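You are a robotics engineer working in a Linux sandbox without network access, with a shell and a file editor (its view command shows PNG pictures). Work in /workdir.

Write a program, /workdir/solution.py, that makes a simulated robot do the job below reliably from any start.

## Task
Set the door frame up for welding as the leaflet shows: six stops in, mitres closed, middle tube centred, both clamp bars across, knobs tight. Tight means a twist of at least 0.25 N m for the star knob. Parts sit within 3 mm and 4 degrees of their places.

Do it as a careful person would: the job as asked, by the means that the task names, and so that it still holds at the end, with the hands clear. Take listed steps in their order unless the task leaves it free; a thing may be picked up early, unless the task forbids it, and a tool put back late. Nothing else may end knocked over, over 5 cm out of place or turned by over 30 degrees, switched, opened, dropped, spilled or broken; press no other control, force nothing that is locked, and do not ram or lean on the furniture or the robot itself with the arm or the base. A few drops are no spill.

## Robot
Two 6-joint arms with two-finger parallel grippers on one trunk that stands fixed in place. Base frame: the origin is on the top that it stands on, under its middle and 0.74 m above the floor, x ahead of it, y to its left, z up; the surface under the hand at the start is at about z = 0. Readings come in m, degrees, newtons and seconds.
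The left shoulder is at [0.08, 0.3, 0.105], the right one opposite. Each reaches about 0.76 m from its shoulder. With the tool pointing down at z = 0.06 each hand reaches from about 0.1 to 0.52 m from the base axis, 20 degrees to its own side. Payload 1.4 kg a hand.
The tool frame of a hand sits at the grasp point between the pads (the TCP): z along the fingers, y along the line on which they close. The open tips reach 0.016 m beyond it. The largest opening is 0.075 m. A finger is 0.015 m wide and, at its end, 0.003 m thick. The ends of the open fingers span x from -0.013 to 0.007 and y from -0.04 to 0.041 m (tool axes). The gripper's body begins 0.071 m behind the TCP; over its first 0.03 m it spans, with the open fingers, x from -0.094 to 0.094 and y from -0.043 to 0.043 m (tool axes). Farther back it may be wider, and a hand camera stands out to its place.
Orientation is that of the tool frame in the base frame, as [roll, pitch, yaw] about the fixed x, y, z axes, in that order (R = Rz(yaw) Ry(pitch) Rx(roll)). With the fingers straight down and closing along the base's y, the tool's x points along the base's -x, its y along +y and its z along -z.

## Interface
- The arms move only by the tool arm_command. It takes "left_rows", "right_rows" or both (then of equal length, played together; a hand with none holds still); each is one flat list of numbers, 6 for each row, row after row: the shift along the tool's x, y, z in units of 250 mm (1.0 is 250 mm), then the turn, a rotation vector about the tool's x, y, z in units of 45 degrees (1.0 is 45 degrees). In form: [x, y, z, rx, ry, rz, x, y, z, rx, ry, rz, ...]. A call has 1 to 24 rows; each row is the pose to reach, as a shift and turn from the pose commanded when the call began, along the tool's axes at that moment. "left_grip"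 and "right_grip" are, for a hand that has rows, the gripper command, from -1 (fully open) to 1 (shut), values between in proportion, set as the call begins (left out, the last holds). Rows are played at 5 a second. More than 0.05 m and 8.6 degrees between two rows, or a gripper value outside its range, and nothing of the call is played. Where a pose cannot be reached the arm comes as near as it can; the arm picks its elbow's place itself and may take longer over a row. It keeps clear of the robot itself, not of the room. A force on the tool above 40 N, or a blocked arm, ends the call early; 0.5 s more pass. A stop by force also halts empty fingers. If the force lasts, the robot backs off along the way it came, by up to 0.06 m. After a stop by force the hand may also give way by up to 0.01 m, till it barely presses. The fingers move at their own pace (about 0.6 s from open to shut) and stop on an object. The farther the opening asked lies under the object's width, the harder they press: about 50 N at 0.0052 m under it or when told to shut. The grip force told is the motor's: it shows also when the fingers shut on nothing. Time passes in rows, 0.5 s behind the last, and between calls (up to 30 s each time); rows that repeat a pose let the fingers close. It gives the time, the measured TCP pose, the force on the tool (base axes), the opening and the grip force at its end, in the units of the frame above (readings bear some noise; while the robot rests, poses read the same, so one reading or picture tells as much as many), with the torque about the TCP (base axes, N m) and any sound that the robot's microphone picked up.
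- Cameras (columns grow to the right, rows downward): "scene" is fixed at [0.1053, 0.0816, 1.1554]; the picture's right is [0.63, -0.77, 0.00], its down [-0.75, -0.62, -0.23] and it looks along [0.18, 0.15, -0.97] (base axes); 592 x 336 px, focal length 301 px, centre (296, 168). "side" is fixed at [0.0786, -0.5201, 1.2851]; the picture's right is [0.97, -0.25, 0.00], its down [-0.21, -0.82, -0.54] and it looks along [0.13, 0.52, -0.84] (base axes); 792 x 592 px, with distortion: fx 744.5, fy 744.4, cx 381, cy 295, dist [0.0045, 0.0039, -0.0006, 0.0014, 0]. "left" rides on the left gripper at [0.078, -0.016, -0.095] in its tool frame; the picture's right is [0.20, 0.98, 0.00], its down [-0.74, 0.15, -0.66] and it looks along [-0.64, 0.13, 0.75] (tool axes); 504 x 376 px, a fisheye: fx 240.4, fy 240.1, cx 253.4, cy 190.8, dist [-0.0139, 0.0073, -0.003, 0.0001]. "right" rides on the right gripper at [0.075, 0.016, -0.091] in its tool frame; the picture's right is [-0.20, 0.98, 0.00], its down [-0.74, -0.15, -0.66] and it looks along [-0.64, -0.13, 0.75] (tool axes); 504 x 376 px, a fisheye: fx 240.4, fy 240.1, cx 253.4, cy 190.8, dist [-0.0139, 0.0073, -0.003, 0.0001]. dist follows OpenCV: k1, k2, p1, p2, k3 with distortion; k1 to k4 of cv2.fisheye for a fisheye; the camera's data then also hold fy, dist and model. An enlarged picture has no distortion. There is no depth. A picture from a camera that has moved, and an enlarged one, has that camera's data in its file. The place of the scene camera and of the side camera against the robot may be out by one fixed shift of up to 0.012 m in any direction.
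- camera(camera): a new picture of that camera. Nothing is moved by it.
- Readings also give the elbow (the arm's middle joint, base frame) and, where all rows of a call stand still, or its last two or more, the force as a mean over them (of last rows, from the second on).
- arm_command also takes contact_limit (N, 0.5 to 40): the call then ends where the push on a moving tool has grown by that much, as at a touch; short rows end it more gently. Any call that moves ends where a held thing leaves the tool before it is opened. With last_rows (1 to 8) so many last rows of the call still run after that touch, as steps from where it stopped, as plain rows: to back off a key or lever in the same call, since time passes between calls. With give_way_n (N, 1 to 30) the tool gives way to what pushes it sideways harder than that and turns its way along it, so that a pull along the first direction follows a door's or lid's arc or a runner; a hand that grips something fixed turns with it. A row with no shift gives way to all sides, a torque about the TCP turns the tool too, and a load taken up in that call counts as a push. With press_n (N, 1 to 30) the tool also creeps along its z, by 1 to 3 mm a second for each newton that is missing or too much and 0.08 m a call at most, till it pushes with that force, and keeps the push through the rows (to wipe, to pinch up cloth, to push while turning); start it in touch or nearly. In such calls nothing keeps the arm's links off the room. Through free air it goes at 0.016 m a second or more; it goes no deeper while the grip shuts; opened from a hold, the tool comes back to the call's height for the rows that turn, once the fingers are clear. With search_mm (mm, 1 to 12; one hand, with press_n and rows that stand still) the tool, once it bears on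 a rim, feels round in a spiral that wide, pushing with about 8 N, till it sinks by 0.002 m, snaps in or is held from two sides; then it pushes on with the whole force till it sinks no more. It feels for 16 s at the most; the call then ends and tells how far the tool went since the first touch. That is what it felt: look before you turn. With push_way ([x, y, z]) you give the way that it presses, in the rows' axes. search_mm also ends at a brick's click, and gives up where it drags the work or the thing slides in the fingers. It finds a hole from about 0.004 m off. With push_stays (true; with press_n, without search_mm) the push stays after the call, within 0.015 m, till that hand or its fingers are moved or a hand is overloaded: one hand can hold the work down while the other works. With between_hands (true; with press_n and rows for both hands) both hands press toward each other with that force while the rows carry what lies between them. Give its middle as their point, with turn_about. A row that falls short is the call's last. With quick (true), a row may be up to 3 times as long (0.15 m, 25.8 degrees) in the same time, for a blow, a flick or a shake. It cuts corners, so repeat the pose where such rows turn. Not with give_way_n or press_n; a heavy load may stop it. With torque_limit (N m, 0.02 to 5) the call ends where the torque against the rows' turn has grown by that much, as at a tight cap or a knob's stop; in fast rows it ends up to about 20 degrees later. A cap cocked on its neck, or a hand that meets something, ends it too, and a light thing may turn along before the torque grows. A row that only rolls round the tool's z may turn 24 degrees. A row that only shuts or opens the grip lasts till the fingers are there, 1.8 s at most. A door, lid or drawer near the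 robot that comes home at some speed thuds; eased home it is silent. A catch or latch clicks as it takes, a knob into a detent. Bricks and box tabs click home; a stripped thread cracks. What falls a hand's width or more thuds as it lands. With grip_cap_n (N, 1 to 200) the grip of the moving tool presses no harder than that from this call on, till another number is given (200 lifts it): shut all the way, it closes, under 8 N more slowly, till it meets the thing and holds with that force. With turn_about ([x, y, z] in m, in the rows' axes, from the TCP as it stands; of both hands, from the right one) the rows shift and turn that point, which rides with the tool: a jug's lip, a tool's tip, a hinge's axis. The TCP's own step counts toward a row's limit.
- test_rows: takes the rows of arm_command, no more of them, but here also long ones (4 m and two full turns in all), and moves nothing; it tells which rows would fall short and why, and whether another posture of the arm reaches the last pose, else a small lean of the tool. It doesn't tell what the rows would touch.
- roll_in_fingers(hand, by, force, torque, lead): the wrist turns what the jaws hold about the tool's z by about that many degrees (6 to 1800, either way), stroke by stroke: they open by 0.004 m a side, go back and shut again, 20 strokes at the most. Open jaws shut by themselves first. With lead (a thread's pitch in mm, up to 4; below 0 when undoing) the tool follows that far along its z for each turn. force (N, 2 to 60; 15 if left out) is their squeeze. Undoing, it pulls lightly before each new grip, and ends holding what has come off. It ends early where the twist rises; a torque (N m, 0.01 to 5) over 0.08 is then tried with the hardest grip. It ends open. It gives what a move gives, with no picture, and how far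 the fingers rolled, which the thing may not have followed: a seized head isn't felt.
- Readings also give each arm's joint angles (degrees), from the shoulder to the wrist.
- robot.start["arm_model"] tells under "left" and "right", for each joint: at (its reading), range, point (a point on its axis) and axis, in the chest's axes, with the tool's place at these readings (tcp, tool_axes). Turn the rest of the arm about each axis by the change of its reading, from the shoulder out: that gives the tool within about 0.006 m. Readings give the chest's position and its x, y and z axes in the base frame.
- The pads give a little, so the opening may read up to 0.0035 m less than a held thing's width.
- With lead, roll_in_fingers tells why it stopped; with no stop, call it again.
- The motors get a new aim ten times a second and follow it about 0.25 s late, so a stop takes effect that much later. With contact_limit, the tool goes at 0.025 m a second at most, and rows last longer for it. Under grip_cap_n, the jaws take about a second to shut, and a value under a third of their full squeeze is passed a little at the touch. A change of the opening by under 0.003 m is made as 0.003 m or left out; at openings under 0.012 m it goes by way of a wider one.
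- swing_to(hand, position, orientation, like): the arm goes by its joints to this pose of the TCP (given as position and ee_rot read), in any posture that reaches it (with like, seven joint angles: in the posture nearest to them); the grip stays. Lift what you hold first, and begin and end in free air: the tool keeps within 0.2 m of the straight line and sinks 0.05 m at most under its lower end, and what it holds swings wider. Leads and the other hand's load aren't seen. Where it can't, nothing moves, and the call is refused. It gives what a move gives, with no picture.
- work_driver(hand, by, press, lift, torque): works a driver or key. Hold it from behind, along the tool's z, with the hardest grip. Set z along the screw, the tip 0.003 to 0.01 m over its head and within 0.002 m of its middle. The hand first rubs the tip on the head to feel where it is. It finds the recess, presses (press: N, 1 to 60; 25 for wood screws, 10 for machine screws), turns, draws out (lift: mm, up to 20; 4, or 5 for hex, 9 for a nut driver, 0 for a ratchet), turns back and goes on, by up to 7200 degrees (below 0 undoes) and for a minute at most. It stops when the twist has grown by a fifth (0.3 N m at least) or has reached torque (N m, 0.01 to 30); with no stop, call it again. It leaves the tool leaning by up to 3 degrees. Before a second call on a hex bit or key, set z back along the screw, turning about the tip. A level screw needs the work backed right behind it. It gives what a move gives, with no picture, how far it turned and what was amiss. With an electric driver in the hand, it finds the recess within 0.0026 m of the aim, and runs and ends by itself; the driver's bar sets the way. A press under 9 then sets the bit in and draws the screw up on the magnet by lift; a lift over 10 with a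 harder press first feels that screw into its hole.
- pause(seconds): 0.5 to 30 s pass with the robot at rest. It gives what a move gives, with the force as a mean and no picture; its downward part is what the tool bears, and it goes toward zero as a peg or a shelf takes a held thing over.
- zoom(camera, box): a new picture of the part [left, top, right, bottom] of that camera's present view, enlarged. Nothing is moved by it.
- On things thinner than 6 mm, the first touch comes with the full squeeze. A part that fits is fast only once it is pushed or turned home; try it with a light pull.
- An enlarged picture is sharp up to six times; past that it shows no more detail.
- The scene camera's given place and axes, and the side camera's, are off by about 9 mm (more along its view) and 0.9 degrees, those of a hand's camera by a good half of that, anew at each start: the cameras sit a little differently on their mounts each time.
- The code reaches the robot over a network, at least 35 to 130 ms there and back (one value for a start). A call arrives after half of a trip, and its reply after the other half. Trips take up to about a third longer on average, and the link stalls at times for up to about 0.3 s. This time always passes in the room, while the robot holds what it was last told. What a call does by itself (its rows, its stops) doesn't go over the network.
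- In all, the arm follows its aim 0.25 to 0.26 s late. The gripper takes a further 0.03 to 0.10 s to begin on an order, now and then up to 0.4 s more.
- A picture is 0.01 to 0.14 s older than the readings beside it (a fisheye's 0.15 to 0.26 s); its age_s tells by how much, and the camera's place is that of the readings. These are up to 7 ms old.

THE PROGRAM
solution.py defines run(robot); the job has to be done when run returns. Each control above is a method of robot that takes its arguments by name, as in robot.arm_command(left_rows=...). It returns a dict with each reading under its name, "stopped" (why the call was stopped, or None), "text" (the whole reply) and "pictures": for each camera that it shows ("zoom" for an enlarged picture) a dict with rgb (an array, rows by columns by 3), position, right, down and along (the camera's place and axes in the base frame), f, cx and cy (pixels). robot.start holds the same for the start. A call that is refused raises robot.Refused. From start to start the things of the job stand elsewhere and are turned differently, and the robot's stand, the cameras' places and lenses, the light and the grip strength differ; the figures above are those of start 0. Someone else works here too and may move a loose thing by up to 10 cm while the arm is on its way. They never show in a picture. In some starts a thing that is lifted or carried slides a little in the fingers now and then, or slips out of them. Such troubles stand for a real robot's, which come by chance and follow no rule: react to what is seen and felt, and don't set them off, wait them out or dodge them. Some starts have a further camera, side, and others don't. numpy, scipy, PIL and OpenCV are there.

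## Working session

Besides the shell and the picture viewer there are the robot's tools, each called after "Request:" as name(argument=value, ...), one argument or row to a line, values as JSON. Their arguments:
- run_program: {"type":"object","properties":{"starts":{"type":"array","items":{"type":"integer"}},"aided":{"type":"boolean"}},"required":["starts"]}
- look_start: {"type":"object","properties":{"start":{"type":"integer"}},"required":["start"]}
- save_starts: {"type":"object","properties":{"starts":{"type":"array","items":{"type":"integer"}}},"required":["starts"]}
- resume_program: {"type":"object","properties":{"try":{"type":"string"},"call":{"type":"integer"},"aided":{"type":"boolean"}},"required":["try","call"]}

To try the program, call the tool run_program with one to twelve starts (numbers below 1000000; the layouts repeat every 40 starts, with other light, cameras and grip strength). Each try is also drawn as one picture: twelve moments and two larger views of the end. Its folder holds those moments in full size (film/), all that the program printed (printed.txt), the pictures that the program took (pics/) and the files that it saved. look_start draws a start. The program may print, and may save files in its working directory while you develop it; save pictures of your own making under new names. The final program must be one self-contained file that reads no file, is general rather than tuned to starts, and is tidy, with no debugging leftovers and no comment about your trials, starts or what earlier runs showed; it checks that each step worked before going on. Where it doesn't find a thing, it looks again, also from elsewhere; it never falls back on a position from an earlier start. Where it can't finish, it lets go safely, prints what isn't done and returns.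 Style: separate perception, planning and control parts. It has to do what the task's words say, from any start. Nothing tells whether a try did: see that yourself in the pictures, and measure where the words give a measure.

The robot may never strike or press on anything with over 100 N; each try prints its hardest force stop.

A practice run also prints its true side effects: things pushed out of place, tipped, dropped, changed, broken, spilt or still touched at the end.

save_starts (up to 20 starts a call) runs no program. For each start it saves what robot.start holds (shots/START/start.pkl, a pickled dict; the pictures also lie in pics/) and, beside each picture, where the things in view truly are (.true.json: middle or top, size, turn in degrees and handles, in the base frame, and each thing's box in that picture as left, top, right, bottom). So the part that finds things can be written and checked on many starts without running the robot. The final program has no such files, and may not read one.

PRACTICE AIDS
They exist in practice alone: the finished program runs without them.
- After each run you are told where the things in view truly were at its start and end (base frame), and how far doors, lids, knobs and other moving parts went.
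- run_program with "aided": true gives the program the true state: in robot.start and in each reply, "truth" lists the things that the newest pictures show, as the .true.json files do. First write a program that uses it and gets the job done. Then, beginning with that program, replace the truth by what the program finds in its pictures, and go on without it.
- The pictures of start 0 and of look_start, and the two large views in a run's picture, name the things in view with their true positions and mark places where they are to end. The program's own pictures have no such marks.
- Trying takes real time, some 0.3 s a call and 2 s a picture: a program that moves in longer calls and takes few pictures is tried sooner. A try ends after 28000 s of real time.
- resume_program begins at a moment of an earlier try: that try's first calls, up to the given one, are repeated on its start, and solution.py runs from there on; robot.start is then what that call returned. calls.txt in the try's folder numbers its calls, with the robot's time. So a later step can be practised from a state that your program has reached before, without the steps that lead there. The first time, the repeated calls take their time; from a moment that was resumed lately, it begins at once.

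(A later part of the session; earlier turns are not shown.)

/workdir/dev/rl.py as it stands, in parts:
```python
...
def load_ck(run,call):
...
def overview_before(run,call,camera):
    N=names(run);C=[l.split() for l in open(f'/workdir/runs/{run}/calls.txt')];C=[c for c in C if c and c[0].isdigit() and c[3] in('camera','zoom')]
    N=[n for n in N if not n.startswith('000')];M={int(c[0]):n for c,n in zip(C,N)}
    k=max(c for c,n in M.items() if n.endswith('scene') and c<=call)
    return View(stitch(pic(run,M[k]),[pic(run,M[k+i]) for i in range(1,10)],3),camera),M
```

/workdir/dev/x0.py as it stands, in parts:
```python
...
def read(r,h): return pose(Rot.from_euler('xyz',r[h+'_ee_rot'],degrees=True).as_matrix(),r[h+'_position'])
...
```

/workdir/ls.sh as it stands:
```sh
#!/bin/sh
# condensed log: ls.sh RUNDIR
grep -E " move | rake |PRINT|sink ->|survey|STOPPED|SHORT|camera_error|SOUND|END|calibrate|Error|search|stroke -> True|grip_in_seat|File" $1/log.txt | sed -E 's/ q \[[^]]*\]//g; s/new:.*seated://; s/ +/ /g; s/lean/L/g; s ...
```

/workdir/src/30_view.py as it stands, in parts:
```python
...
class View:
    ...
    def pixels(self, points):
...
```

Request:
run_program(
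  starts=[74,114,77,79,41,40,45,46,47,48,49,50],
)

```text
start 74: the program ran to its end; ended at 2502 s after 1996 calls; force stops 0; side effects: none; picture: runs/039_start74/film.png
truly, at the start (base frame, m): round stop middle [0.426, -0.189, 0.021], turned 127.0 degrees; round stop middle [0.138, -0.361, 0.021], turned 11.0 degrees; round stop middle [0.47, -0.416, 0.021], turned 49.0 degrees; round stop middle [0.396, -0.072, 0.021], turned 65.0 degrees; round stop middle [0.094, -0.024, 0.021], turned -42.0 degrees; round stop middle [0.231, -0.291, 0.012], turned -178.0 degrees; long frame tube middle [0.391, 0.275, 0.01], turned 67.0 degrees; long frame tube middle [0.286, 0.217, 0.01], turned -84.0 degrees; short frame tube middle [0.23, 0.186, 0.01], turned -91.0 degrees; short frame tube middle [0.078, 0.126, 0.01], turned 147.0 degrees; middle tube middle [0.403, 0.119, 0.01], turned -37.0 degrees; clamp bar middle [0.368, -0.299, 0.006], turned -87.0 degrees; clamp bar middle [0.463, -0.36, 0.006], turned 86.0 degrees; star knob middle [0.567, -0.444, 0.015], turned 54.0 degrees; star knob middle [0.343, -0.377, 0.015], turned -59.0 degrees; door frame leaflet middle [0.566, -0.092, 0.133], turned -87.0 degrees
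truly, at the end (base frame, m): round stop middle [0.175, -0.175, 0.03], turned 68.0 degrees; round stop middle [0.325, -0.175, 0.03], turned 85.0 degrees; round stop middle [0.325, -0.025, 0.03], turned 66.0 degrees; round stop middle [0.175, -0.025, 0.03], turned -8.0 degrees; round stop middle [0.275, 0.025, 0.03], turned -26.0 degrees; round stop middle [0.225, -0.225, 0.03], turned -37.0 degrees; long frame tube middle [0.197, -0.101, 0.034], turned -90.0 degrees; long frame tube middle [0.303, -0.1, 0.034], turned 90.0 degrees; short frame tube middle [0.25, 0.002, 0.034], turned -179.0 degrees; short frame tube middle [0.25, -0.202, 0.034], turned 0.0 degrees; middle tube middle [0.25, -0.1, 0.034], turned 0.0 degrees; clamp bar middle [0.251, -0.15, 0.05], turned -90.0 degrees; clamp bar middle [0.25, -0.05, 0.05], turned 90.0 degrees; star knob middle [0.25, -0.05, 0.07], turned 158.0 degrees; star knob middle [0.25, -0.15, 0.07], turned -142.0 degrees
Looking again: a stop is not where it was seen.
The door frame is set up.

start 114: the program ran to its end; ended at 2257 s after 1652 calls; force stops 0; side effects: none; picture: runs/039_start114/film.png
truly, at the start (base frame, m): round stop middle [0.426, -0.189, 0.021], turned 127.0 degrees; round stop middle [0.138, -0.361, 0.021], turned 11.0 degrees; round stop middle [0.47, -0.416, 0.021], turned 49.0 degrees; round stop middle [0.396, -0.072, 0.021], turned 65.0 degrees; round stop middle [0.094, -0.024, 0.021], turned -42.0 degrees; round stop middle [0.231, -0.291, 0.012], turned -178.0 degrees; long frame tube middle [0.391, 0.275, 0.01], turned 67.0 degrees; long frame tube middle [0.286, 0.217, 0.01], turned -84.0 degrees; short frame tube middle [0.23, 0.186, 0.01], turned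 -91.0 degrees; short frame tube middle [0.078, 0.126, 0.01], turned 147.0 degrees; middle tube middle [0.403, 0.119, 0.01], turned -37.0 degrees; clamp bar middle [0.368, -0.299, 0.006], turned -87.0 degrees; clamp bar middle [0.463, -0.36, 0.006], turned 86.0 degrees; star knob middle [0.567, -0.444, 0.015], turned 54.0 degrees; star knob middle [0.343, -0.377, 0.015], turned -59.0 degrees; door frame leaflet middle [0.566, -0.092, 0.133], turned -87.0 degrees
truly, at the end (base frame, m): round stop middle [0.325, -0.025, 0.03], turned 172.0 degrees; round stop middle [0.225, -0.225, 0.03], turned 116.0 degrees; round stop middle [0.175, -0.175, 0.03], turned -43.0 degrees; round stop middle [0.325, -0.175, 0.03], turned -40.0 degrees; round stop middle [0.175, -0.025, 0.03], turned -56.0 degrees; round stop middle [0.275, 0.025, 0.03], turned -27.0 degrees; long frame tube middle [0.303, -0.1, 0.034], turned 90.0 degrees; long frame tube middle [0.197, -0.1, 0.034], turned -90.0 degrees; short frame tube middle [0.249, 0.002, 0.034], turned 179.0 degrees; short frame tube middle [0.249, -0.202, 0.034], turned 0.0 degrees; middle tube middle [0.251, -0.1, 0.034], turned -179.0 degrees; clamp bar middle [0.251, -0.15, 0.05], turned -90.0 degrees; clamp bar middle [0.249, -0.05, 0.05], turned 90.0 degrees; star knob middle [0.25, -0.05, 0.07], turned 122.0 degrees; star knob middle [0.25, -0.15, 0.07], turned -141.0 degrees
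Looking again: stopped in row 6 (right hand): the held thing left the tool; the commanded pose is now the measured one.
The door frame is set up.

start 77: the program ran to its end; ended at 2507 s after 1981 calls; force stops 0; side effects: none; picture: runs/039_start77/film.png
truly, at the start (base frame, m): round stop middle [0.096, 0.052, 0.021], turned -148.0 degrees; round stop middle [0.081, -0.068, 0.021], turned -50.0 degrees; round stop middle [0.198, -0.143, 0.021], turned -149.0 degrees; round stop middle [0.191, -0.049, 0.021], turned -79.0 degrees; round stop middle [0.208, 0.107, 0.021], turned 164.0 degrees; round stop middle [0.575, -0.038, 0.021], turned 116.0 degrees; long frame tube middle [0.495, 0.531, 0.01], turned 87.0 degrees; long frame tube middle [0.41, 0.603, 0.01], turned -89.0 degrees; short frame tube middle [0.335, 0.568, 0.01], turned -96.0 degrees; short frame tube middle [0.268, 0.549, 0.01], turned -86.0 degrees; middle tube middle [0.143, 0.665, 0.01], turned 10.0 degrees; clamp bar middle [0.399, 0.055, 0.006], turned -81.0 degrees; clamp bar middle [0.467, -0.175, 0.006], turned -23.0 degrees; star knob middle [0.456, -0.015, 0.015], turned -65.0 degrees; star knob middle [0.502, 0.133, 0.015], turned 22.0 degrees; door frame leaflet middle [0.655, 0.257, 0.133], turned -91.0 degrees
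truly, at the end (base frame, m): round stop middle [0.425, 0.175, 0.03], turned 48.0 degrees; round stop middle [0.325, 0.125, 0.03], turned -124.0 degrees; round stop middle [0.275, 0.175, 0.03], turned 105.0 degrees; round stop middle [0.425, 0.325, 0.03], turned -18.0 degrees; round stop middle [0.275, 0.325, 0.03], turned 120.0 degrees; round stop middle [0.375, 0.375, 0.03], turned 145.0 degrees; long frame tube middle [0.297, 0.25, 0.034], turned -90.0 degrees; long frame tube middle [0.403, 0.25, 0.034], turned 90.0 degrees; short frame tube middle [0.351, 0.148, 0.034], turned 0.0 degrees; short frame tube middle [0.35, 0.352, 0.034], turned -180.0 degrees; middle tube middle [0.349, 0.25, 0.034], turned 1.0 degrees; clamp bar middle [0.35, 0.3, 0.05], turned -90.0 degrees; clamp bar middle [0.349, 0.2, 0.05], turned -90.0 degrees; star knob middle [0.35, 0.2, 0.07], turned -29.0 degrees; star knob middle [0.35, 0.3, 0.07], turned 32.0 degrees
Looking again: a stop is not where it was seen.
The door frame is set up.

start 79: the program ran to its end; ended at 2467 s after 1790 calls; force stops 0; side effects: none; picture: runs/039_start79/film.png
truly, at the start (base frame, m): round stop middle [0.209, -0.105, 0.021], turned 89.0 degrees; round stop middle [0.167, -0.216, 0.021], turned -10.0 degrees; round stop middle [0.147, 0.004, 0.021], turned -145.0 degrees; round stop middle [0.283, -0.043, 0.021], turned -52.0 degrees; round stop middle [0.223, 0.002, 0.021], turned -135.0 degrees; round stop middle [0.094, 0.024, 0.021], turned 12.0 degrees; long frame tube middle [0.452, 0.5, 0.01], turned 94.0 degrees; long frame tube middle [0.403, 0.484, 0.01], turned -87.0 degrees; short frame tube middle [0.321, 0.433, 0.01], turned -85.0 degrees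; short frame tube middle [0.186, 0.419, 0.01], turned -159.0 degrees; middle tube middle [0.275, 0.611, 0.01], turned -87.0 degrees; clamp bar middle [0.515, -0.06, 0.006], turned 134.0 degrees; clamp bar middle [0.441, -0.288, 0.006], turned -179.0 degrees; star knob middle [0.391, -0.176, 0.015], turned 100.0 degrees; star knob middle [0.506, -0.219, 0.015], turned 35.0 degrees
truly, at the end (base frame, m): round stop middle [0.325, 0.025, 0.03], turned -14.0 degrees; round stop middle [0.425, 0.075, 0.03], turned -40.0 degrees; round stop middle [0.275, 0.075, 0.03], turned -39.0 degrees; round stop middle [0.425, 0.225, 0.03], turned -166.0 degrees; round stop middle [0.275, 0.225, 0.03], turned 29.0 degrees; round stop middle [0.375, 0.275, 0.03], turned 42.0 degrees; long frame tube middle [0.297, 0.149, 0.034], turned -90.0 degrees; long frame tube middle [0.403, 0.149, 0.034], turned 90.0 degrees; short frame tube middle [0.35, 0.047, 0.034], turned -180.0 degrees; short frame tube middle [0.349, 0.252, 0.034], turned -180.0 degrees; middle tube middle [0.351, 0.15, 0.034], turned -179.0 degrees; clamp bar middle [0.35, 0.1, 0.05], turned 89.0 degrees; clamp bar middle [0.351, 0.2, 0.05], turned -90.0 degrees; star knob middle [0.35, 0.2, 0.07], turned 85.0 degrees; star knob middle [0.35, 0.1, 0.07], turned 159.0 degrees
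Looking again: stopped in row 8 (left hand): the held thing left the tool; the commanded pose is now the measured one.
Looking again: a middle tube has slid too far in the fingers.
The door frame is set up.

start 41: the program ran to its end; ended at 2458 s after 1612 calls; force stops 1, the hardest at 40 N; side effects: none; picture: runs/039_start41/film.png
truly, at the start (base frame, m): round stop middle [0.183, -0.385, 0.021], turned 55.0 degrees; round stop middle [0.177, -0.251, 0.021], turned 174.0 degrees; round stop middle [0.19, -0.206, 0.021], turned -176.0 degrees; round stop middle [0.316, -0.148, 0.012], turned 1.0 degrees; round stop middle [0.182, 0.116, 0.021], turned -107.0 degrees; round stop middle [0.376, -0.376, 0.021], turned 94.0 degrees; long frame tube middle [0.467, 0.415, 0.01], turned 74.0 degrees; long frame tube middle [0.392, 0.377, 0.01], turned -88.0 degrees; short frame tube middle [0.33, 0.32, 0.01], turned -90.0 degrees; short frame tube middle [0.156, 0.213, 0.01], turned 56.0 degrees; middle tube middle [0.227, 0.479, 0.01], turned -97.0 degrees; clamp bar middle [0.454, -0.161, 0.006], turned 116.0 degrees; clamp bar middle [0.43, -0.257, 0.006], turned -107.0 degrees; star knob middle [0.518, -0.343, 0.015], turned -55.0 degrees; star knob middle [0.446, -0.348, 0.015], turned -135.0 degrees; door frame leaflet middle [0.67, 0.0, 0.133], turned -90.0 degrees
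truly, at the end (base frame, m): round stop middle [0.425, -0.025, 0.03], turned 113.0 degrees; round stop middle [0.375, 0.175, 0.03], turned -142.0 degrees; round stop middle [0.275, -0.025, 0.03], turned -176.0 degrees; round stop middle [0.425, 0.125, 0.03], turned 145.0 degrees; round stop middle [0.275, 0.125, 0.03], turned -153.0 degrees; round stop middle [0.325, -0.075, 0.03], turned 49.0 degrees; long frame tube middle [0.297, 0.05, 0.034], turned -90.0 degrees; long frame tube middle [0.403, 0.05, 0.034], turned 90.0 degrees; short frame tube middle [0.351, 0.153, 0.034], turned -179.0 degrees; short frame tube middle [0.351, -0.053, 0.034], turned -1.0 degrees; middle tube middle [0.351, 0.05, 0.034], turned -180.0 degrees; clamp bar middle [0.351, 0.0, 0.05], turned 90.0 degrees; clamp bar middle [0.349, 0.1, 0.05], turned -90.0 degrees; star knob middle [0.35, 0.1, 0.07], turned 41.0 degrees; star knob middle [0.35, 0.0, 0.07], turned 154.0 degrees
Looking again: stopped in row 9 (right hand): the held thing left the tool; the commanded pose is now the measured one.
Looking again: stopped in row 6 (right hand): the held thing left the tool; the commanded pose is now the measured one.
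Looking again: stopped in row 4 (left hand): the force on the tool passed its limit at 40 N (the readings are from after the stop); the commanded pose is now the measured one.
The door frame is set up.

start 40: the program ran to its end; ended at 2546 s after 1871 calls; force stops 0; side effects: none; picture: runs/039_start40/film.png
truly, at the start (base frame, m): round stop middle [0.201, 0.041, 0.021], turned 44.0 degrees; round stop middle [0.232, 0.277, 0.021], turned 131.0 degrees; round stop middle [0.182, 0.229, 0.021], turned 52.0 degrees; round stop middle [0.404, 0.034, 0.021], turned -169.0 degrees; round stop middle [0.142, 0.117, 0.021], turned 77.0 degrees; round stop middle [0.402, -0.249, 0.021], turned -46.0 degrees; long frame tube middle [0.567, 0.555, 0.01], turned -35.0 degrees; long frame tube middle [0.408, 0.572, 0.01], turned -100.0 degrees; short frame tube middle [0.153, 0.438, 0.01], turned 52.0 degrees; short frame tube middle [0.204, 0.584, 0.01], turned -15.0 degrees; middle tube middle [0.211, 0.715, 0.01], turned -134.0 degrees; clamp bar middle [0.151, -0.056, 0.006], turned 165.0 degrees; clamp bar middle [0.431, -0.137, 0.006], turned 103.0 degrees; star knob middle [0.234, -0.167, 0.015], turned 164.0 degrees; star knob middle [0.415, -0.028, 0.015], turned 92.0 degrees; door frame leaflet middle [0.623, 0.182, 0.133], turned -76.0 degrees
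truly, at the end (base frame, m): round stop middle [0.275, 0.175, 0.03], turned -1.0 degrees; round stop middle [0.375, 0.375, 0.03], turned -54.0 degrees; round stop middle [0.425, 0.175, 0.03], turned 114.0 degrees; round stop middle [0.425, 0.325, 0.03], turned 61.0 degrees; round stop middle [0.275, 0.325, 0.03], turned 168.0 degrees; round stop middle [0.325, 0.125, 0.03], turned 177.0 degrees; long frame tube middle [0.403, 0.251, 0.034], turned 90.0 degrees; long frame tube middle [0.297, 0.25, 0.034], turned -90.0 degrees; short frame tube middle [0.35, 0.352, 0.034], turned -180.0 degrees; short frame tube middle [0.35, 0.148, 0.034], turned 1.0 degrees; middle tube middle [0.351, 0.25, 0.034], turned -178.0 degrees; clamp bar middle [0.351, 0.2, 0.05], turned -90.0 degrees; clamp bar middle [0.35, 0.3, 0.05], turned 90.0 degrees; star knob middle [0.35, 0.3, 0.07], turned 157.0 degrees; star knob middle [0.35, 0.2, 0.07], turned -144.0 degrees
Looking again: stopped in row 6 (left hand): the held thing left the tool; the commanded pose is now the measured one.
Looking again: stopped in row 7 (left hand): the held thing left the tool; the commanded pose is now the measured one.
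Looking again: stopped in row 11 (left hand): the held thing left the tool; the commanded pose is now the measured one.
Looking again: stopped in row 6 (left hand): the held thing left the tool; the commanded pose is now the measured one.
Looking again: stopped in row 6 (left hand): the held thing left the tool; the commanded pose is now the measured one.
The door frame is set up.

start 45: the program ran to its end; ended at 3100 s after 1933 calls; force stops 0; side effects: none; picture: runs/039_start45/film.png
truly, at the start (base frame, m): round stop middle [0.129, -0.091, 0.021], turned -177.0 degrees; round stop middle [0.151, 0.159, 0.021], turned -141.0 degrees; round stop middle [0.297, 0.059, 0.012], turned 178.0 degrees; round stop middle [0.214, -0.082, 0.021], turned 117.0 degrees; round stop middle [0.345, 0.053, 0.021], turned 27.0 degrees; round stop middle [0.394, -0.075, 0.021], turned 41.0 degrees; long frame tube middle [0.482, 0.541, 0.01], turned 117.0 degrees; long frame tube middle [0.387, 0.569, 0.01], turned -86.0 degrees; short frame tube middle [0.208, 0.408, 0.01], turned -98.0 degrees; short frame tube middle [0.288, 0.567, 0.01], turned 42.0 degrees; middle tube middle [0.253, 0.684, 0.01], turned -54.0 degrees; clamp bar middle [0.564, -0.113, 0.006], turned -5.0 degrees; clamp bar middle [0.462, -0.079, 0.006], turned 161.0 degrees; star knob middle [0.524, 0.221, 0.015], turned -82.0 degrees; star knob middle [0.408, 0.054, 0.015], turned -61.0 degrees
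truly, at the end (base frame, m): round stop middle [0.425, 0.175, 0.03], turned 79.0 degrees; round stop middle [0.425, 0.325, 0.03], turned -51.0 degrees; round stop middle [0.375, 0.375, 0.03], turned 65.0 degrees; round stop middle [0.275, 0.325, 0.03], turned 71.0 degrees; round stop middle [0.275, 0.175, 0.03], turned -17.0 degrees; round stop middle [0.325, 0.125, 0.03], turned 87.0 degrees; long frame tube middle [0.297, 0.25, 0.034], turned -90.0 degrees; long frame tube middle [0.403, 0.25, 0.034], turned 90.0 degrees; short frame tube middle [0.35, 0.352, 0.034], turned -179.0 degrees; short frame tube middle [0.35, 0.147, 0.034], turned 0.0 degrees; middle tube middle [0.351, 0.25, 0.034], turned 0.0 degrees; clamp bar middle [0.349, 0.2, 0.05], turned 90.0 degrees; clamp bar middle [0.349, 0.3, 0.05], turned -90.0 degrees; star knob middle [0.35, 0.3, 0.07], turned -81.0 degrees; star knob middle [0.35, 0.2, 0.07], turned -38.0 degrees
Looking again: stopped in row 12 (left hand): the held thing left the tool; the commanded pose is now the measured one.
Looking again: a stop is not where it was seen.
Looking again: a stop is not where it was seen.
The door frame is set up.

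start 46: the program ran to its end; ended at 2506 s after 1784 calls; force stops 0; side effects: none; picture: runs/039_start46/film.png
truly, at the start (base frame, m): round stop middle [0.157, -0.466, 0.021], turned -7.0 degrees; round stop middle [0.47, -0.377, 0.021], turned 72.0 degrees; round stop middle [0.223, -0.438, 0.021], turned 83.0 degrees; round stop middle [0.179, -0.198, 0.021], turned -134.0 degrees; round stop middle [0.205, -0.321, 0.021], turned -50.0 degrees; round stop middle [0.373, -0.548, 0.021], turned -31.0 degrees; long frame tube middle [0.549, 0.126, 0.01], turned -5.0 degrees; long frame tube middle [0.399, 0.05, 0.01], turned -92.0 degrees; short frame tube middle [0.338, 0.01, 0.01], turned -87.0 degrees; short frame tube middle [0.169, 0.019, 0.01], turned 96.0 degrees; middle tube middle [0.286, 0.132, 0.01], turned 61.0 degrees; clamp bar middle [0.43, -0.494, 0.006], turned -88.0 degrees; clamp bar middle [0.587, -0.5, 0.006], turned 162.0 degrees; star knob middle [0.349, -0.666, 0.015], turned -21.0 degrees; star knob middle [0.538, -0.698, 0.015], turned 89.0 degrees
truly, at the end (base frame, m): round stop middle [0.425, -0.325, 0.03], turned 145.0 degrees; round stop middle [0.325, -0.375, 0.03], turned -47.0 degrees; round stop middle [0.425, -0.175, 0.03], turned 113.0 degrees; round stop middle [0.275, -0.325, 0.03], turned -132.0 degrees; round stop middle [0.275, -0.175, 0.03], turned 70.0 degrees; round stop middle [0.375, -0.125, 0.03], turned -47.0 degrees; long frame tube middle [0.297, -0.25, 0.034], turned -90.0 degrees; long frame tube middle [0.403, -0.251, 0.034], turned 90.0 degrees; short frame tube middle [0.35, -0.148, 0.034], turned 179.0 degrees; short frame tube middle [0.35, -0.353, 0.034], turned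 0.0 degrees; middle tube middle [0.35, -0.25, 0.034], turned 0.0 degrees; clamp bar middle [0.35, -0.201, 0.05], turned -90.0 degrees; clamp bar middle [0.35, -0.299, 0.05], turned 90.0 degrees; star knob middle [0.35, -0.2, 0.07], turned 39.0 degrees; star knob middle [0.35, -0.3, 0.07], turned 38.0 degrees
Looking again: stopped in row 6 (right hand): the held thing left the tool; the commanded pose is now the measured one.
The door frame is set up.

start 47: the program ran to its end; ended at 2597 s after 1878 calls; force stops 0; side effects: none; picture: runs/039_start47/film.png
truly, at the start (base frame, m): round stop middle [0.21, -0.083, 0.021], turned -18.0 degrees; round stop middle [0.188, -0.292, 0.021], turned -99.0 degrees; round stop middle [0.492, 0.097, 0.021], turned -87.0 degrees; round stop middle [0.167, 0.114, 0.021], turned 26.0 degrees; round stop middle [0.588, -0.147, 0.021], turned -105.0 degrees; round stop middle [0.313, -0.256, 0.021], turned 99.0 degrees; long frame tube middle [0.556, 0.528, 0.01], turned 70.0 degrees; long frame tube middle [0.417, 0.494, 0.01], turned -88.0 degrees; short frame tube middle [0.327, 0.453, 0.01], turned -57.0 degrees; short frame tube middle [0.156, 0.423, 0.01], turned 162.0 degrees; middle tube middle [0.312, 0.647, 0.01], turned 142.0 degrees; clamp bar middle [0.458, -0.073, 0.006], turned 81.0 degrees; clamp bar middle [0.448, -0.305, 0.006], turned -69.0 degrees; star knob middle [0.084, -0.086, 0.015], turned -86.0 degrees; star knob middle [0.448, -0.208, 0.015], turned 110.0 degrees
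truly, at the end (base frame, m): round stop middle [0.275, 0.075, 0.03], turned -17.0 degrees; round stop middle [0.425, 0.075, 0.03], turned -8.0 degrees; round stop middle [0.275, 0.225, 0.03], turned -86.0 degrees; round stop middle [0.425, 0.225, 0.03], turned -17.0 degrees; round stop middle [0.375, 0.275, 0.03], turned -147.0 degrees; round stop middle [0.325, 0.025, 0.03], turned -139.0 degrees; long frame tube middle [0.297, 0.15, 0.034], turned -90.0 degrees; long frame tube middle [0.403, 0.15, 0.034], turned 90.0 degrees; short frame tube middle [0.351, 0.047, 0.034], turned -1.0 degrees; short frame tube middle [0.351, 0.252, 0.034], turned -179.0 degrees; middle tube middle [0.35, 0.15, 0.034], turned 0.0 degrees; clamp bar middle [0.35, 0.1, 0.05], turned 90.0 degrees; clamp bar middle [0.349, 0.2, 0.05], turned -90.0 degrees; star knob middle [0.35, 0.2, 0.07], turned -60.0 degrees; star knob middle [0.458, -0.194, 0.018], turned -150.0 degrees
Looking again: a place is out of reach.
Looking again: stopped in row 9 (right hand): the held thing left the tool; the commanded pose is now the measured one.
Looking again: a star knob is not where it was seen.
Looking again: a star knob was not found.
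Looking again: a star knob is not where it was seen.
Looking again: stopped in row 6 (right hand): the held thing left the tool; the commanded pose is now the measured one.
Looking again: a star knob was not found.
Not done: no star knob at the right stud.

start 48: the program ran to its end; ended at 2208 s after 1480 calls; force stops 0; side effects: none; picture: runs/039_start48/film.png
truly, at the start (base frame, m): round stop middle [0.096, -0.139, 0.021], turned 118.0 degrees; round stop middle [0.232, -0.119, 0.021], turned 79.0 degrees; round stop middle [0.209, -0.279, 0.021], turned -56.0 degrees; round stop middle [0.382, -0.456, 0.021], turned 121.0 degrees; round stop middle [0.186, -0.144, 0.021], turned 168.0 degrees; round stop middle [0.148, -0.422, 0.021], turned 26.0 degrees; long frame tube middle [0.516, 0.219, 0.01], turned -105.0 degrees; long frame tube middle [0.447, 0.29, 0.01], turned -93.0 degrees; short frame tube middle [0.346, 0.219, 0.01], turned -56.0 degrees; short frame tube middle [0.167, 0.096, 0.01], turned 107.0 degrees; middle tube middle [0.2, 0.221, 0.01], turned 84.0 degrees; clamp bar middle [0.523, 0.012, 0.006], turned 166.0 degrees; clamp bar middle [0.434, -0.348, 0.006], turned -123.0 degrees; star knob middle [0.348, -0.559, 0.015], turned -88.0 degrees; star knob middle [0.502, -0.142, 0.015], turned 88.0 degrees; door frame leaflet middle [0.679, -0.084, 0.133], turned -90.0 degrees
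truly, at the end (base frame, m): round stop middle [0.275, 0.025, 0.03], turned 75.0 degrees; round stop middle [0.375, 0.075, 0.03], turned 108.0 degrees; round stop middle [0.425, 0.025, 0.03], turned 114.0 degrees; round stop middle [0.425, -0.125, 0.03], turned 0.0 degrees; round stop middle [0.275, -0.125, 0.03], turned 122.0 degrees; round stop middle [0.325, -0.175, 0.03], turned 25.0 degrees; long frame tube middle [0.403, -0.05, 0.034], turned 90.0 degrees; long frame tube middle [0.297, -0.05, 0.034], turned -90.0 degrees; short frame tube middle [0.35, -0.152, 0.034], turned 0.0 degrees; short frame tube middle [0.35, 0.052, 0.034], turned 180.0 degrees; middle tube middle [0.35, -0.051, 0.034], turned 0.0 degrees; clamp bar middle [0.349, 0.0, 0.05], turned 90.0 degrees; clamp bar middle [0.35, -0.1, 0.05], turned -90.0 degrees; star knob middle [0.35, 0.0, 0.07], turned 61.0 degrees; star knob middle [0.35, -0.1, 0.07], turned -140.0 degrees
Looking again: stopped in row 10 (right hand): the held thing left the tool; the commanded pose is now the measured one.
Looking again: stopped in row 6 (right hand): the held thing left the tool; the commanded pose is now the measured one.
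The door frame is set up.

start 49: the program ran to its end; ended at 2490 s after 1713 calls; force stops 0; side effects: none; picture: runs/039_start49/film.png
truly, at the start (base frame, m): round stop middle [0.274, -0.344, 0.012], turned 178.0 degrees; round stop middle [0.368, -0.617, 0.021], turned 35.0 degrees; round stop middle [0.428, -0.394, 0.021], turned -128.0 degrees; round stop middle [0.202, -0.462, 0.021], turned -144.0 degrees; round stop middle [0.219, -0.208, 0.021], turned 92.0 degrees; round stop middle [0.132, -0.188, 0.021], turned -140.0 degrees; long frame tube middle [0.55, 0.2, 0.01], turned 156.0 degrees; long frame tube middle [0.373, 0.165, 0.01], turned -88.0 degrees; short frame tube middle [0.316, 0.103, 0.01], turned -96.0 degrees; short frame tube middle [0.249, 0.33, 0.01], turned -114.0 degrees; middle tube middle [0.156, -0.043, 0.01], turned -47.0 degrees; clamp bar middle [0.613, -0.461, 0.006], turned -29.0 degrees; clamp bar middle [0.513, -0.428, 0.006], turned 25.0 degrees; star knob middle [0.169, -0.544, 0.015], turned -154.0 degrees; star knob middle [0.415, -0.459, 0.015], turned 52.0 degrees
truly, at the end (base frame, m): round stop middle [0.425, -0.075, 0.03], turned 41.0 degrees; round stop middle [0.325, -0.275, 0.03], turned -84.0 degrees; round stop middle [0.425, -0.225, 0.03], turned -83.0 degrees; round stop middle [0.275, -0.225, 0.03], turned 170.0 degrees; round stop middle [0.275, -0.075, 0.03], turned 93.0 degrees; round stop middle [0.375, -0.025, 0.03], turned 8.0 degrees; long frame tube middle [0.403, -0.15, 0.034], turned 90.0 degrees; long frame tube middle [0.297, -0.151, 0.034], turned -90.0 degrees; short frame tube middle [0.35, -0.049, 0.034], turned -180.0 degrees; short frame tube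 middle [0.35, -0.252, 0.034], turned 0.0 degrees; middle tube middle [0.35, -0.151, 0.034], turned 0.0 degrees; clamp bar middle [0.35, -0.199, 0.05], turned 90.0 degrees; clamp bar middle [0.35, -0.1, 0.05], turned 90.0 degrees; star knob middle [0.35, -0.1, 0.07], turned 155.0 degrees; star knob middle [0.35, -0.2, 0.07], turned 86.0 degrees
Looking again: stopped in row 11 (left hand): the held thing left the tool; the commanded pose is now the measured one.
The door frame is set up.

start 50: the program ran to its end; ended at 2556 s after 1840 calls; force stops 0; side effects: none; picture: runs/039_start50/film.png
truly, at the start (base frame, m): round stop middle [0.131, -0.066, 0.021], turned -51.0 degrees; round stop middle [0.136, 0.215, 0.021], turned 13.0 degrees; round stop middle [0.081, 0.157, 0.021], turned 99.0 degrees; round stop middle [0.215, -0.045, 0.021], turned 5.0 degrees; round stop middle [0.264, -0.152, 0.012], turned 1.0 degrees; round stop middle [0.555, -0.117, 0.021], turned 126.0 degrees; long frame tube middle [0.565, 0.523, 0.01], turned 147.0 degrees; long frame tube middle [0.398, 0.561, 0.01], turned -91.0 degrees; short frame tube middle [0.334, 0.512, 0.01], turned -85.0 degrees; short frame tube middle [0.139, 0.448, 0.01], turned 102.0 degrees; middle tube middle [0.379, 0.738, 0.01], turned 148.0 degrees; clamp bar middle [0.473, 0.081, 0.006], turned 172.0 degrees; clamp bar middle [0.541, -0.04, 0.006], turned -89.0 degrees; star knob middle [0.271, 0.059, 0.015], turned -14.0 degrees; star knob middle [0.418, -0.122, 0.015], turned -120.0 degrees; door frame leaflet middle [0.609, 0.225, 0.133], turned -91.0 degrees
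truly, at the end (base frame, m): round stop middle [0.425, 0.325, 0.03], turned -67.0 degrees; round stop middle [0.425, 0.175, 0.03], turned 146.0 degrees; round stop middle [0.325, 0.125, 0.03], turned 38.0 degrees; round stop middle [0.275, 0.325, 0.03], turned -37.0 degrees; round stop middle [0.275, 0.175, 0.03], turned 94.0 degrees; round stop middle [0.375, 0.375, 0.03], turned 112.0 degrees; long frame tube middle [0.297, 0.251, 0.034], turned -90.0 degrees; long frame tube middle [0.403, 0.249, 0.034], turned 90.0 degrees; short frame tube middle [0.35, 0.352, 0.034], turned -180.0 degrees; short frame tube middle [0.35, 0.148, 0.034], turned 0.0 degrees; middle tube middle [0.351, 0.25, 0.034], turned 0.0 degrees; clamp bar middle [0.35, 0.3, 0.05], turned -90.0 degrees; clamp bar middle [0.35, 0.2, 0.05], turned -90.0 degrees; star knob middle [0.35, 0.3, 0.07], turned -64.0 degrees; star knob middle [0.35, 0.2, 0.07], turned 130.0 degrees
Looking again: a stop is not where it was seen.
Looking again: stopped in row 1 (right hand): the held thing left the tool; the commanded pose is now the measured one.
Looking again: stopped in row 6 (left hand): the held thing left the tool; the commanded pose is now the measured one.
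The door frame is set up.
```

```bash
cd /workdir; ./ls.sh runs/039_start47 190 | tail -48
```

```text
 1141 932 PRINT Looking again: stopped in row 9 (right hand): the held thing left the tool; the commanded pose is now the measured one.
 1152 953 survey -> n=15 lon(53.5 -0.3 0.2|0.9) lon(-52.8 0.6 -0.0|0.6) sho(-0.1 102.0 0.5|0.7) sho(0.2 -102.2 -0.5|0.9) mid(0.1 0.6 -0.2|0.7) cla(-0.3 -49.8 -0.1|0.4)
 1152 953 planned, search refused/ok [0, 0] cpu 7
 1152 953 move left star knob  [385. 70. 49.] L 13 ==> left star knob  [200. 100. 14.] L 10
 1182 959 PRINT Looking again: a star knob is not where it was seen.
 1194 980 survey -> n=14 lon(53.5 -0.2 0.2|1.0) lon(-52.8 0.5 -0.0|0.5) sho(-0.2 102.0 0.5|0.7) sho(0.3 -102.2 -0.5|0.9) mid(0.1 0.6 -0.2|0.7) cla(-0.3 -49.8 -0.1|0.4)
 1194 980 search star knob
 1506 1167 PRINT Looking again: a star knob was not found.
 1528 1188 survey -> n=14 lon(53.5 -0.2 0.2|0.9) lon(-52.8 0.5 0.0|0.5) sho(-0.3 102.0 0.5|0.7) sho(0.2 -102.2 -0.5|0.9) mid(0.1 0.6 -0.2|0.7) cla(-0.3 -49.8 -0.1|0.4)
 1528 1198 planned, search refused/ok [3, 7] cpu 7
 1528 1198 move right clamp bar  [ 435. -245. 12.] L 0 ==> right clamp bar  [ 340. -380. 15.] L 58 gap 11
 1584 1233 survey -> n=15 lon(53.5 -0.2 0.2|1.0) lon(-52.8 0.5 -0.0|0.5) sho(-0.3 102.0 0.5|0.7) sho(0.2 -102.2 -0.6|1.0) mid(0.1 0.6 -0.2|0.7) cla(-0.3 -49.8 -0.1|0.4)
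 1584 1233 planned, search refused/ok [0, 0] cpu 5
 1584 1233 move right star knob  [386. 70. 49.] L 25 ==> right star knob  [200. 100. 14.] L 10
 1615 1239 PRINT Looking again: a star knob is not where it was seen.
 1629 1260 survey -> n=14 lon(53.5 -0.2 0.2|1.0) lon(-52.8 0.6 0.0|0.6) sho(-0.2 102.0 0.5|0.7) sho(0.1 -102.2 -0.4|0.8) mid(0.1 0.6 -0.2|0.7) cla(-0.3 -49.8 -0.1|0.4)
 1629 1291 planned, search refused/ok [3, 28] cpu 5
 1629 1291 move right clamp bar  [ 345. -379. 6.] L 0 ==> right clamp bar  [180. 100. 6.] L 0
 1665 1301 STOPPED stopped in row 6 (right hand): the held thing left the tool; the commanded pose is now the measured one
 1666 1302 PRINT Looking again: stopped in row 6 (right hand): the held thing left the tool; the commanded pose is now the measured one.
 1676 1323 survey -> n=14 lon(53.5 -0.2 0.2|1.0) lon(-52.8 0.7 -0.0|0.7) sho(-0.2 102.0 0.5|0.7) sho(0.1 -102.2 -0.5|0.8) mid(0.2 0.6 -0.2|0.7) cla(-0.3 -49.8 -0.1|0.4)
 1676 1358 planned, search refused/ok [4, 31] cpu 6
 1676 1358 move right clamp bar  [ 350. -380. 6.] L 0 ==> right clamp bar  [160. 60. 6.] L 0
 1743 1396 survey -> n=14 lon(53.5 -0.2 0.2|1.0) lon(-52.8 0.6 0.0|0.6) sho(-0.0 102.0 0.5|0.7) sho(0.1 -102.2 -0.5|0.9) mid(0.1 0.6 -0.2|0.7) cla(-0.3 -49.8 -0.1|0.4)
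 1743 1396 move left clamp bar  [162. 59. 6.] L 0 ==> left clamp bar the left stud at [356. 196. 50.] L 0
 1808 1439 sink -> True
 1820 1460 survey -> n=14 lon(53.5 -0.5 0.2|1.0) lon(-52.8 0.3 0.0|0.4) sho(0.2 102.0 0.6|0.8) sho(0.2 -102.2 -0.5|0.9) mid(0.1 0.5 -0.2|0.6) cla(-0.3 -49.8 -0.1|0.4) cla(-0.6 50.4 0.1|0.8)
 1820 1477 planned, search refused/ok [1, 16] cpu 1
 1820 1477 move left star knob  [ 93. -92. 14.] L 0 ==> left star knob the left stud at [356. 196. 71.] L 0
 1876 1506 sink -> True
 1898 1516 STOPPED stopped in row 4 (left hand): the torque grew by the amount asked; the commanded pose is now the measured one
 1919 1526 STOPPED stopped in row 4 (left hand): the torque grew by the amount asked; the commanded pose is now the measured one
 1961 1544 STOPPED stopped in row 4 (left hand): the torque grew by the amount asked; the commanded pose is now the measured one
 1965 1547 STOPPED stopped in row 5 (left hand): the torque grew by the amount asked; the commanded pose is now the measured one
 1985 1557 STOPPED stopped in row 4 (left hand): the torque grew by the amount asked; the commanded pose is now the measured one
 2084 1592 STOPPED stopped in row 5 (left hand): the torque grew by the amount asked; the commanded pose is now the measured one
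 2103 1601 STOPPED stopped in row 4 (left hand): the torque grew by the amount asked; the commanded pose is now the measured one
 2143 1617 STOPPED stopped in row 5 (left hand): the torque grew by the amount asked; the commanded pose is now the measured one
 2164 1627 STOPPED stopped in row 4 (left hand): the torque grew by the amount asked; the commanded pose is now the measured one
 2223 1651 STOPPED stopped in row 4 (left hand): the torque grew by the amount asked; the commanded pose is now the measured one
 2244 1660 STOPPED stopped in row 4 (left hand): the torque grew by the amount asked; the commanded pose is now the measured one
 2254 1664 STOPPED stopped in row 10 (left hand): the torque grew by the amount asked; the commanded pose is now the measured one
 2257 1666 stroke -> True angle 91 twist 0.75 w 34.7
 2269 1687 survey -> n=14 lon(53.5 -0.2 0.2|0.9) lon(-52.7 0.6 -0.0|0.6) sho(-0.2 102.0 0.5|0.7) sho(0.1 -102.2 -0.5|0.9) mid(0.1 0.5 -0.2|0.6) cla(-0.4 -49.8 -0.1|0.5) sta(-0.1 50.6 0.3|0.6
 2269 1687 search star knob
 2578 1873 PRINT Looking again: a star knob was not found.
 2597 1878 PRINT Not done: no star knob at the right stud.
 2597 1878 END real 2100 cpu 572
```

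```bash
cd /workdir && grep -n -B22 -A12 "STOPPED.*force" runs/039_start41/log.txt | cut -c1-230; grep -l Traceback runs/039_*/log.txt
```

```text
221-  783  572   move_to -> err [-2.5  3.3 -4.2  0.4  1.2  0.8] F [-0.1, 0.0, -3.0]
222-  783  573   fit#40 stop share 0.76 moved [-0.1  0.2  0.   0.1 -0.  -0. ]
223-  783  574   fit#41 plate share 0.76 moved [ 0.3  0.3  1.  -0.1  0.  -0. ]
224-  783  574   sink 
225-  786  575    move_to -> err [-2.2  0.2 -1.8  0.1  0.5  0.1] F [0.2, -1.1, 0.5]
226-  787  577      fit#42 plate share 0.74 moved [ 0.2  1.  -1.1  0.2 -0.   0.1]
227-  796  585      fit#43 plate share 0.70 moved [ 0.8 -0.  -0.  -0.   0.   0.2]
228-  800  589      fit#44 plate share 0.72 moved [-0.6 -0.1 -0.1  0.   0.1 -0. ]
229-  802  591      fit#45 plate share 0.72 moved [-0.  -0.  -0.   0.  -0.  -0.1]
230-  802  591     settle -> True err [ 0.2  0.2  0.7 -0.2 -0.2  0.5] F [0.4, -0.1, -0.9]
231-  802  591    guide -> 
232-  804  592    move_to -> err [-1.1 -0.9  4.2 -0.5  0.  -0. ] F [-3.6, 2.8, 7.2]
233-  804  592   sink -> True
234-  806  593   set_opening -> 40.0 w 39.9
235-  817  597   anchor -> left [0.07 0.05 0.05 0.01 0.12 0.07] None
236-  817  609   seats s78/100 s76/100 s79/100 s69/100 s70/100 s73/100
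237-  817  609  survey -> n=15 new:  seated: 
238-  817  609  move left long tube None at [394. 383.  10.] lean 0 gap 16 q [-11.  20. 105.  57.  87. -96.] ==> left long tube row 1 at [296.  56.  34.] lean 0 gap 16 q [ 47.  21.  97.  63.  87. -41.]
239-  822  610   set_opening -> 36.0 w 35.9
240-  831  614   fit#46 long tube share 0.89 moved [ -0.9  -8.8 -11.8   0.    0.   -0.5]
241-  834  615   move_to -> err [ 1.5  0.9  0.7  0.1 -0.6  0.2] F [0.8, 0.3, 2.1]
242-  834  615   settle -> True err [ 1.5  0.9  0.7  0.1 -0.6  0.2] F [0.8, 0.3, 2.1]
243:  835  616    STOPPED stopped in row 4 (left hand): the force on the tool passed its limit at 40 N (the readings are from after the stop); the commanded pose is now the measured one
244-  836  617    anchor -> left [ 0.    0.01  0.01 -0.02  0.    0.  ] None
245-  836  617  PRINT Looking again: stopped in row 4 (left hand): the force on the tool passed its limit at 40 N (the readings are from after the stop); the commanded pose is now the measured one.
246-  848  622   anchor -> left [ 0.02 -0.03  0.29 -0.16  0.1   0.02] None
247-  848  634   seats s76/100 s75/100 s80/100 s70/100 s70/100 s73/100
248-  848  634  survey -> n=15 new:  seated: 
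249-  848  634  move left long tube None at [468. 419.  10.] lean 0 gap 16 q [-19.  41.  72.  68.  87.  58.] ==> left long tube row 1 at [296.  56.  34.] lean 0 gap 16 q [ 47.  21.  97.  63.  87. -41.]
250-  853  635   set_opening -> 36.0 w 35.9
251-  860  638   fit#47 long tube share 0.70 moved [-2.   3.3  1.5  0.   0.   0.6]
252-  860  638   fit#48 long tube share 0.60 moved [-3.7  1.5 -3.4  0.   0.   0.3]
253-  860  638   fit#49 long tube share 0.53 moved [-3.9  1.2 -4.   0.  -0.   0.4]
254-  860  638   fit#50 long tube share 0.52 moved [-3.2  4.1 -4.8  0.   0.   0.3]
255-  863  639   move_to -> err [ 1.9 -1.8  1.2 -0.1 -0.4 -0.2] F [5.6, 1.0, 0.8]
```

```bash
cd /workdir && grep -n -B12 -A14 "a place is out of reach" runs/039_start47/log.txt | cut -c1-250; grep -n -A8 "row 9 (right hand)" runs/039_start47/log.txt | cut -c1-250 | tail -10; ls runs/039_start47/ | tr '\n' ' '
cat > tmp/v47.py <<'E'
exec(open('/workdir/dev/rl.py').read())
run='039_start47'
ims=[]
for call in (953,1687):
    w,ms,st=load_ck(run,call);v,M=overview_before(run,call,st['scene'])
    for P,r in (([.458,-.194,.018],60),([.385,.07,.04],60)):
        c=v.pixels(np.array(P));k=450/(2*r)
        ims.append(cv2.warpAffine(v.rgb[:,:,::-1],np.array([[k,0,-(c[0]-r)*k],[0,k,-(c[1]-r)*k]]),(450,450),flags=cv2.INTER_CUBIC))
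cv2.imwrite('tmp/t.png',np.vstack([np.hstack(ims[:2]),np.hstack(ims[2:])]))
E
python3 tmp/v47.py
```

```text
363-  992  790    guide -> 
364-  992  790   sink -> True
365-  994  791   set_opening -> 36.0 w 36.2
366- 1005  795   anchor -> left [ 0.03 -0.06  0.12 -0.06 -0.12 -0.07] None
367- 1005  807   seats s68/100 s73/100 s72/100 s61/100 s58/100 s61/100 l80/100 l79/100 s88/100 s79/100 m84/100
368- 1005  807  survey -> n=15 new: clamp[467,-76,6] seated: lon(53.5 -0.2 0.2|0.9) lon(-52.8 0.6 -0.0|0.6) sho(0.1 101.9 0.6|0.7) sho(0.2 -102.2 -0.4|0.8) mid(0.1 0.5 -0.2|0.7)
369- 1005  807  move left clamp bar None at [467. -76.   6.] lean 20 gap 16 q [ 47.  56.  46.  60. 103.  34.] ==> left clamp bar the left stud at [356. 196.  50.] lean 20 gap 16 q [ 23.  -5. 123.  42.  99.  20.]
370- 1009  808   set_opening -> 40.0 w 40.1
371- 1020  812   fit#105 clamp bar share 0.61 moved [ 7.3 -6.4 10.7  0.   0.   0.6]
372- 1020  812   fit#106 clamp bar share 0.46 moved [  0.5 -11.4   5.4   0.    0.    0.2]
373- 1020  812   fit#107 clamp bar share 0.46 moved [-0.9 -5.3 10.8  0.  -0.   0.6]
374- 1020  812   fit#108 clamp bar share 0.46 moved [  0.4 -11.4   5.5   0.    0.    0.3]
375: 1020  812  PRINT Looking again: a place is out of reach.
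376- 1035  817   anchor -> left [ 0.01  0.15 -0.24  0.19 -0.12 -0.09] None
377- 1035  829   seats s68/100 s70/100 s73/100 s62/100 s61/100 s60/100 l79/100 l79/100 s88/100 s80/100 m85/100
378- 1035  829  survey -> n=15 new: clamp[466,-76,6] seated: lon(53.5 -0.2 0.1|0.8) lon(-52.8 0.5 -0.0|0.5) sho(0.1 101.9 0.6|0.7) sho(0.1 -102.2 -0.4|0.8) mid(0.1 0.6 -0.2|0.7)
379- 1035  829  move right clamp bar None at [466. -76.   6.] lean 20 gap 16 q [ 32.  33.  83.  47. 102.  43.] ==> right clamp bar the right stud at [357.  96.  50.] lean 20 gap 16 q [ 57.  44.  55.  69. 105.  59.]
380- 1039  830   set_opening -> 40.0 w 40.0
381- 1048  834   fit#109 clamp bar share 0.71 moved [-0.9 -4.3 -4.   0.   0.  -0.7]
382- 1048  834   fit#110 clamp bar share 0.39 moved [ 0.   0.7 -4.4  0.   0.  -0.2]
383- 1048  834   fit#111 clamp bar share 0.70 moved [-0.9 -4.3 -4.   0.   0.  -0.7]
384- 1048  834   fit#112 clamp bar share 0.39 moved [ 0.   0.7 -4.4  0.   0.  -0.2]
385- 1051  835   move_to -> err [-0.2  2.3  1.   0.2 -0.2  0.3] F [0.3, 1.2, 1.6]
386- 1052  836   settle -> True err [-0.  -2.   0.2 -0.1  0.2 -0. ] F [-0.3, 0.2, 1.9]
387- 1054  837   move_to -> err [ 0.4 -2.   0.3 -0.2 -0.  -0.2] F [0.0, -0.3, 1.2]
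388- 1055  838   settle -> True err [ 0.7 -1.8  0.  -0.3 -0.2 -0.3] F [0.0, -0.3, 2.1]
389- 1057  839   set_opening -> 0.0 w 23.2
421- 1141  932   anchor -> right [-0.06  0.02 -0.03  0.01  0.    0.04] None
422: 1141  932  PRINT Looking again: stopped in row 9 (right hand): the held thing left the tool; the commanded pose is now the measured one.
423- 1152  936   anchor -> right [ 0.06  0.15 -0.16  0.12  0.11  0.06] None
424- 1152  953   seats s65/100 s72/100 s73/100 s58/100 s59/100 s62/100 l78/100 l77/100 s83/100 s80/100 m84/100 c13/0 c93/100 s15/3 s17/0
425- 1152  953  survey -> n=15 new: clamp[435,-244,12] stark[385,70,49] seated: lon(53.5 -0.3 0.2|0.9) lon(-52.8 0.6 -0.0|0.6) sho(-0.1 102.0 0.5|0.7) sho(0.2 -102.2 -0.5|0.9) mid(0.1 0.6 -0.2|0.7) cla(-0.3 -49.8 -0.1|0.4)
426- 1152  953  planned, search refused/ok [0, 0] cpu 7
427- 1152  953  move left star knob None at [385.  70.  49.] lean 13 gap 16 q [ 47.  26.  88.  57. 102. -42.] ==> left star knob None at [200. 100.  14.] lean 10 gap 16 q [ 55.  -5. 130.  52. 101.  83.]
428- 1172  954   set_opening -> 56.0 w 56.2
429- 1182  958   fit#120 plate share 0.72 moved [ 0.5 -0.6  0.4 -0.5 -0.3  0.1]
430- 1182  959   fit#121 star knob share 0.13 moved [-5.6  2.7 -5.4  9.7 -5.6 -1.9]
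calls.txt ck_109.pkl ck_1188.pkl ck_1233.pkl ck_1260.pkl ck_1323.pkl ck_1396.pkl ck_146.pkl ck_1460.pkl ck_1506.pkl ck_1687.pkl ck_194.pkl ck_228.pkl ck_280.pkl ck_336.pkl ck_375.pkl ck_423.pkl ck_513.pkl ck_570.pkl ck_674.pkl ck_731.pkl ck_807.pkl ck_829.pkl ck_894.pkl ck_953.pkl ck_980.pkl film film.png log.txt moves.pkl pics printed.txt sheet00.jpg sheet01.jpg sheet02.jpg sheet03.jpg sheet04.jpg sheet05.jpg sheet06.jpg sheet07.jpg sheet08.jpg sheet09.jpg sheet10.jpg sheet100.jpg sheet101.jpg sheet102.jpg sheet103.jpg sheet104.jpg sheet105.jpg sheet106.jpg sheet107.jpg sheet108.jpg sheet109.jpg sheet11.jpg sheet110.jpg sheet111.jpg sheet112.jpg sheet113.jpg sheet114.jpg sheet115.jpg sheet116.jpg sheet117.jpg sheet118.jpg sheet119.jpg sheet12.jpg sheet120.jpg sheet121.jpg sheet122.jpg sheet123.jpg sheet124.jpg sheet125.jpg sheet126.jpg sheet127.jpg sheet128.jpg sheet129.jpg sheet13.jpg sheet130.jpg sheet131.jpg sheet132.jpg sheet133.jpg sheet134.jpg sheet135.jpg sheet136.jpg sheet137.jpg sheet138.jpg sheet139.jpg sheet14.jpg sheet140.jpg sheet141.jpg sheet142.jpg sheet143.jpg sheet144.jpg sheet145.jpg sheet146.jpg sheet147.jpg sheet148.jpg sheet149.jpg sheet15.jpg sheet150.jpg sheet151.jpg sheet152.jpg sheet153.jpg sheet154.jpg sheet155.jpg sheet156.jpg sheet157.jpg sheet158.jpg sheet159.jpg sheet16.jpg sheet160.jpg sheet161.jpg sheet162.jpg sheet163.jpg sheet164.jpg sheet165.jpg sheet166.jpg sheet17.jpg sheet18.jpg sheet19.jpg sheet20.jpg sheet21.jpg sheet22.jpg sheet23.jpg sheet24.jpg sheet25.jpg sheet26.jpg sheet27.jpg sheet28.jpg sheet29.jpg sheet30.jpg sheet31.jpg sheet32.jpg sheet33.jpg sheet34.jpg sheet35.jpg sheet36.jpg sheet37.jpg sheet38.jpg sheet39.jpg sheet40.jpg sheet41.jpg sheet42.jpg sheet43.jpg sheet44.jpg sheet45.jpg sheet46.jpg sheet47.jpg sheet48.jpg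 sheet49.jpg sheet50.jpg sheet51.jpg sheet52.jpg sheet53.jpg sheet54.jpg sheet55.jpg sheet56.jpg sheet57.jpg sheet58.jpg sheet59.jpg sheet60.jpg sheet61.jpg sheet62.jpg sheet63.jpg sheet64.jpg sheet65.jpg sheet66.jpg sheet67.jpg sheet68.jpg sheet69.jpg sheet70.jpg sheet71.jpg sheet72.jpg sheet73.jpg sheet74.jpg sheet75.jpg sheet76.jpg sheet77.jpg sheet78.jpg sheet79.jpg sheet80.jpg sheet81.jpg sheet82.jpg sheet83.jpg sheet84.jpg sheet85.jpg sheet86.jpg sheet87.jpg sheet88.jpg sheet89.jpg sheet90.jpg sheet91.jpg sheet92.jpg sheet93.jpg sheet94.jpg sheet95.jpg sheet96.jpg sheet97.jpg sheet98.jpg sheet99.jpg solution.py 
```

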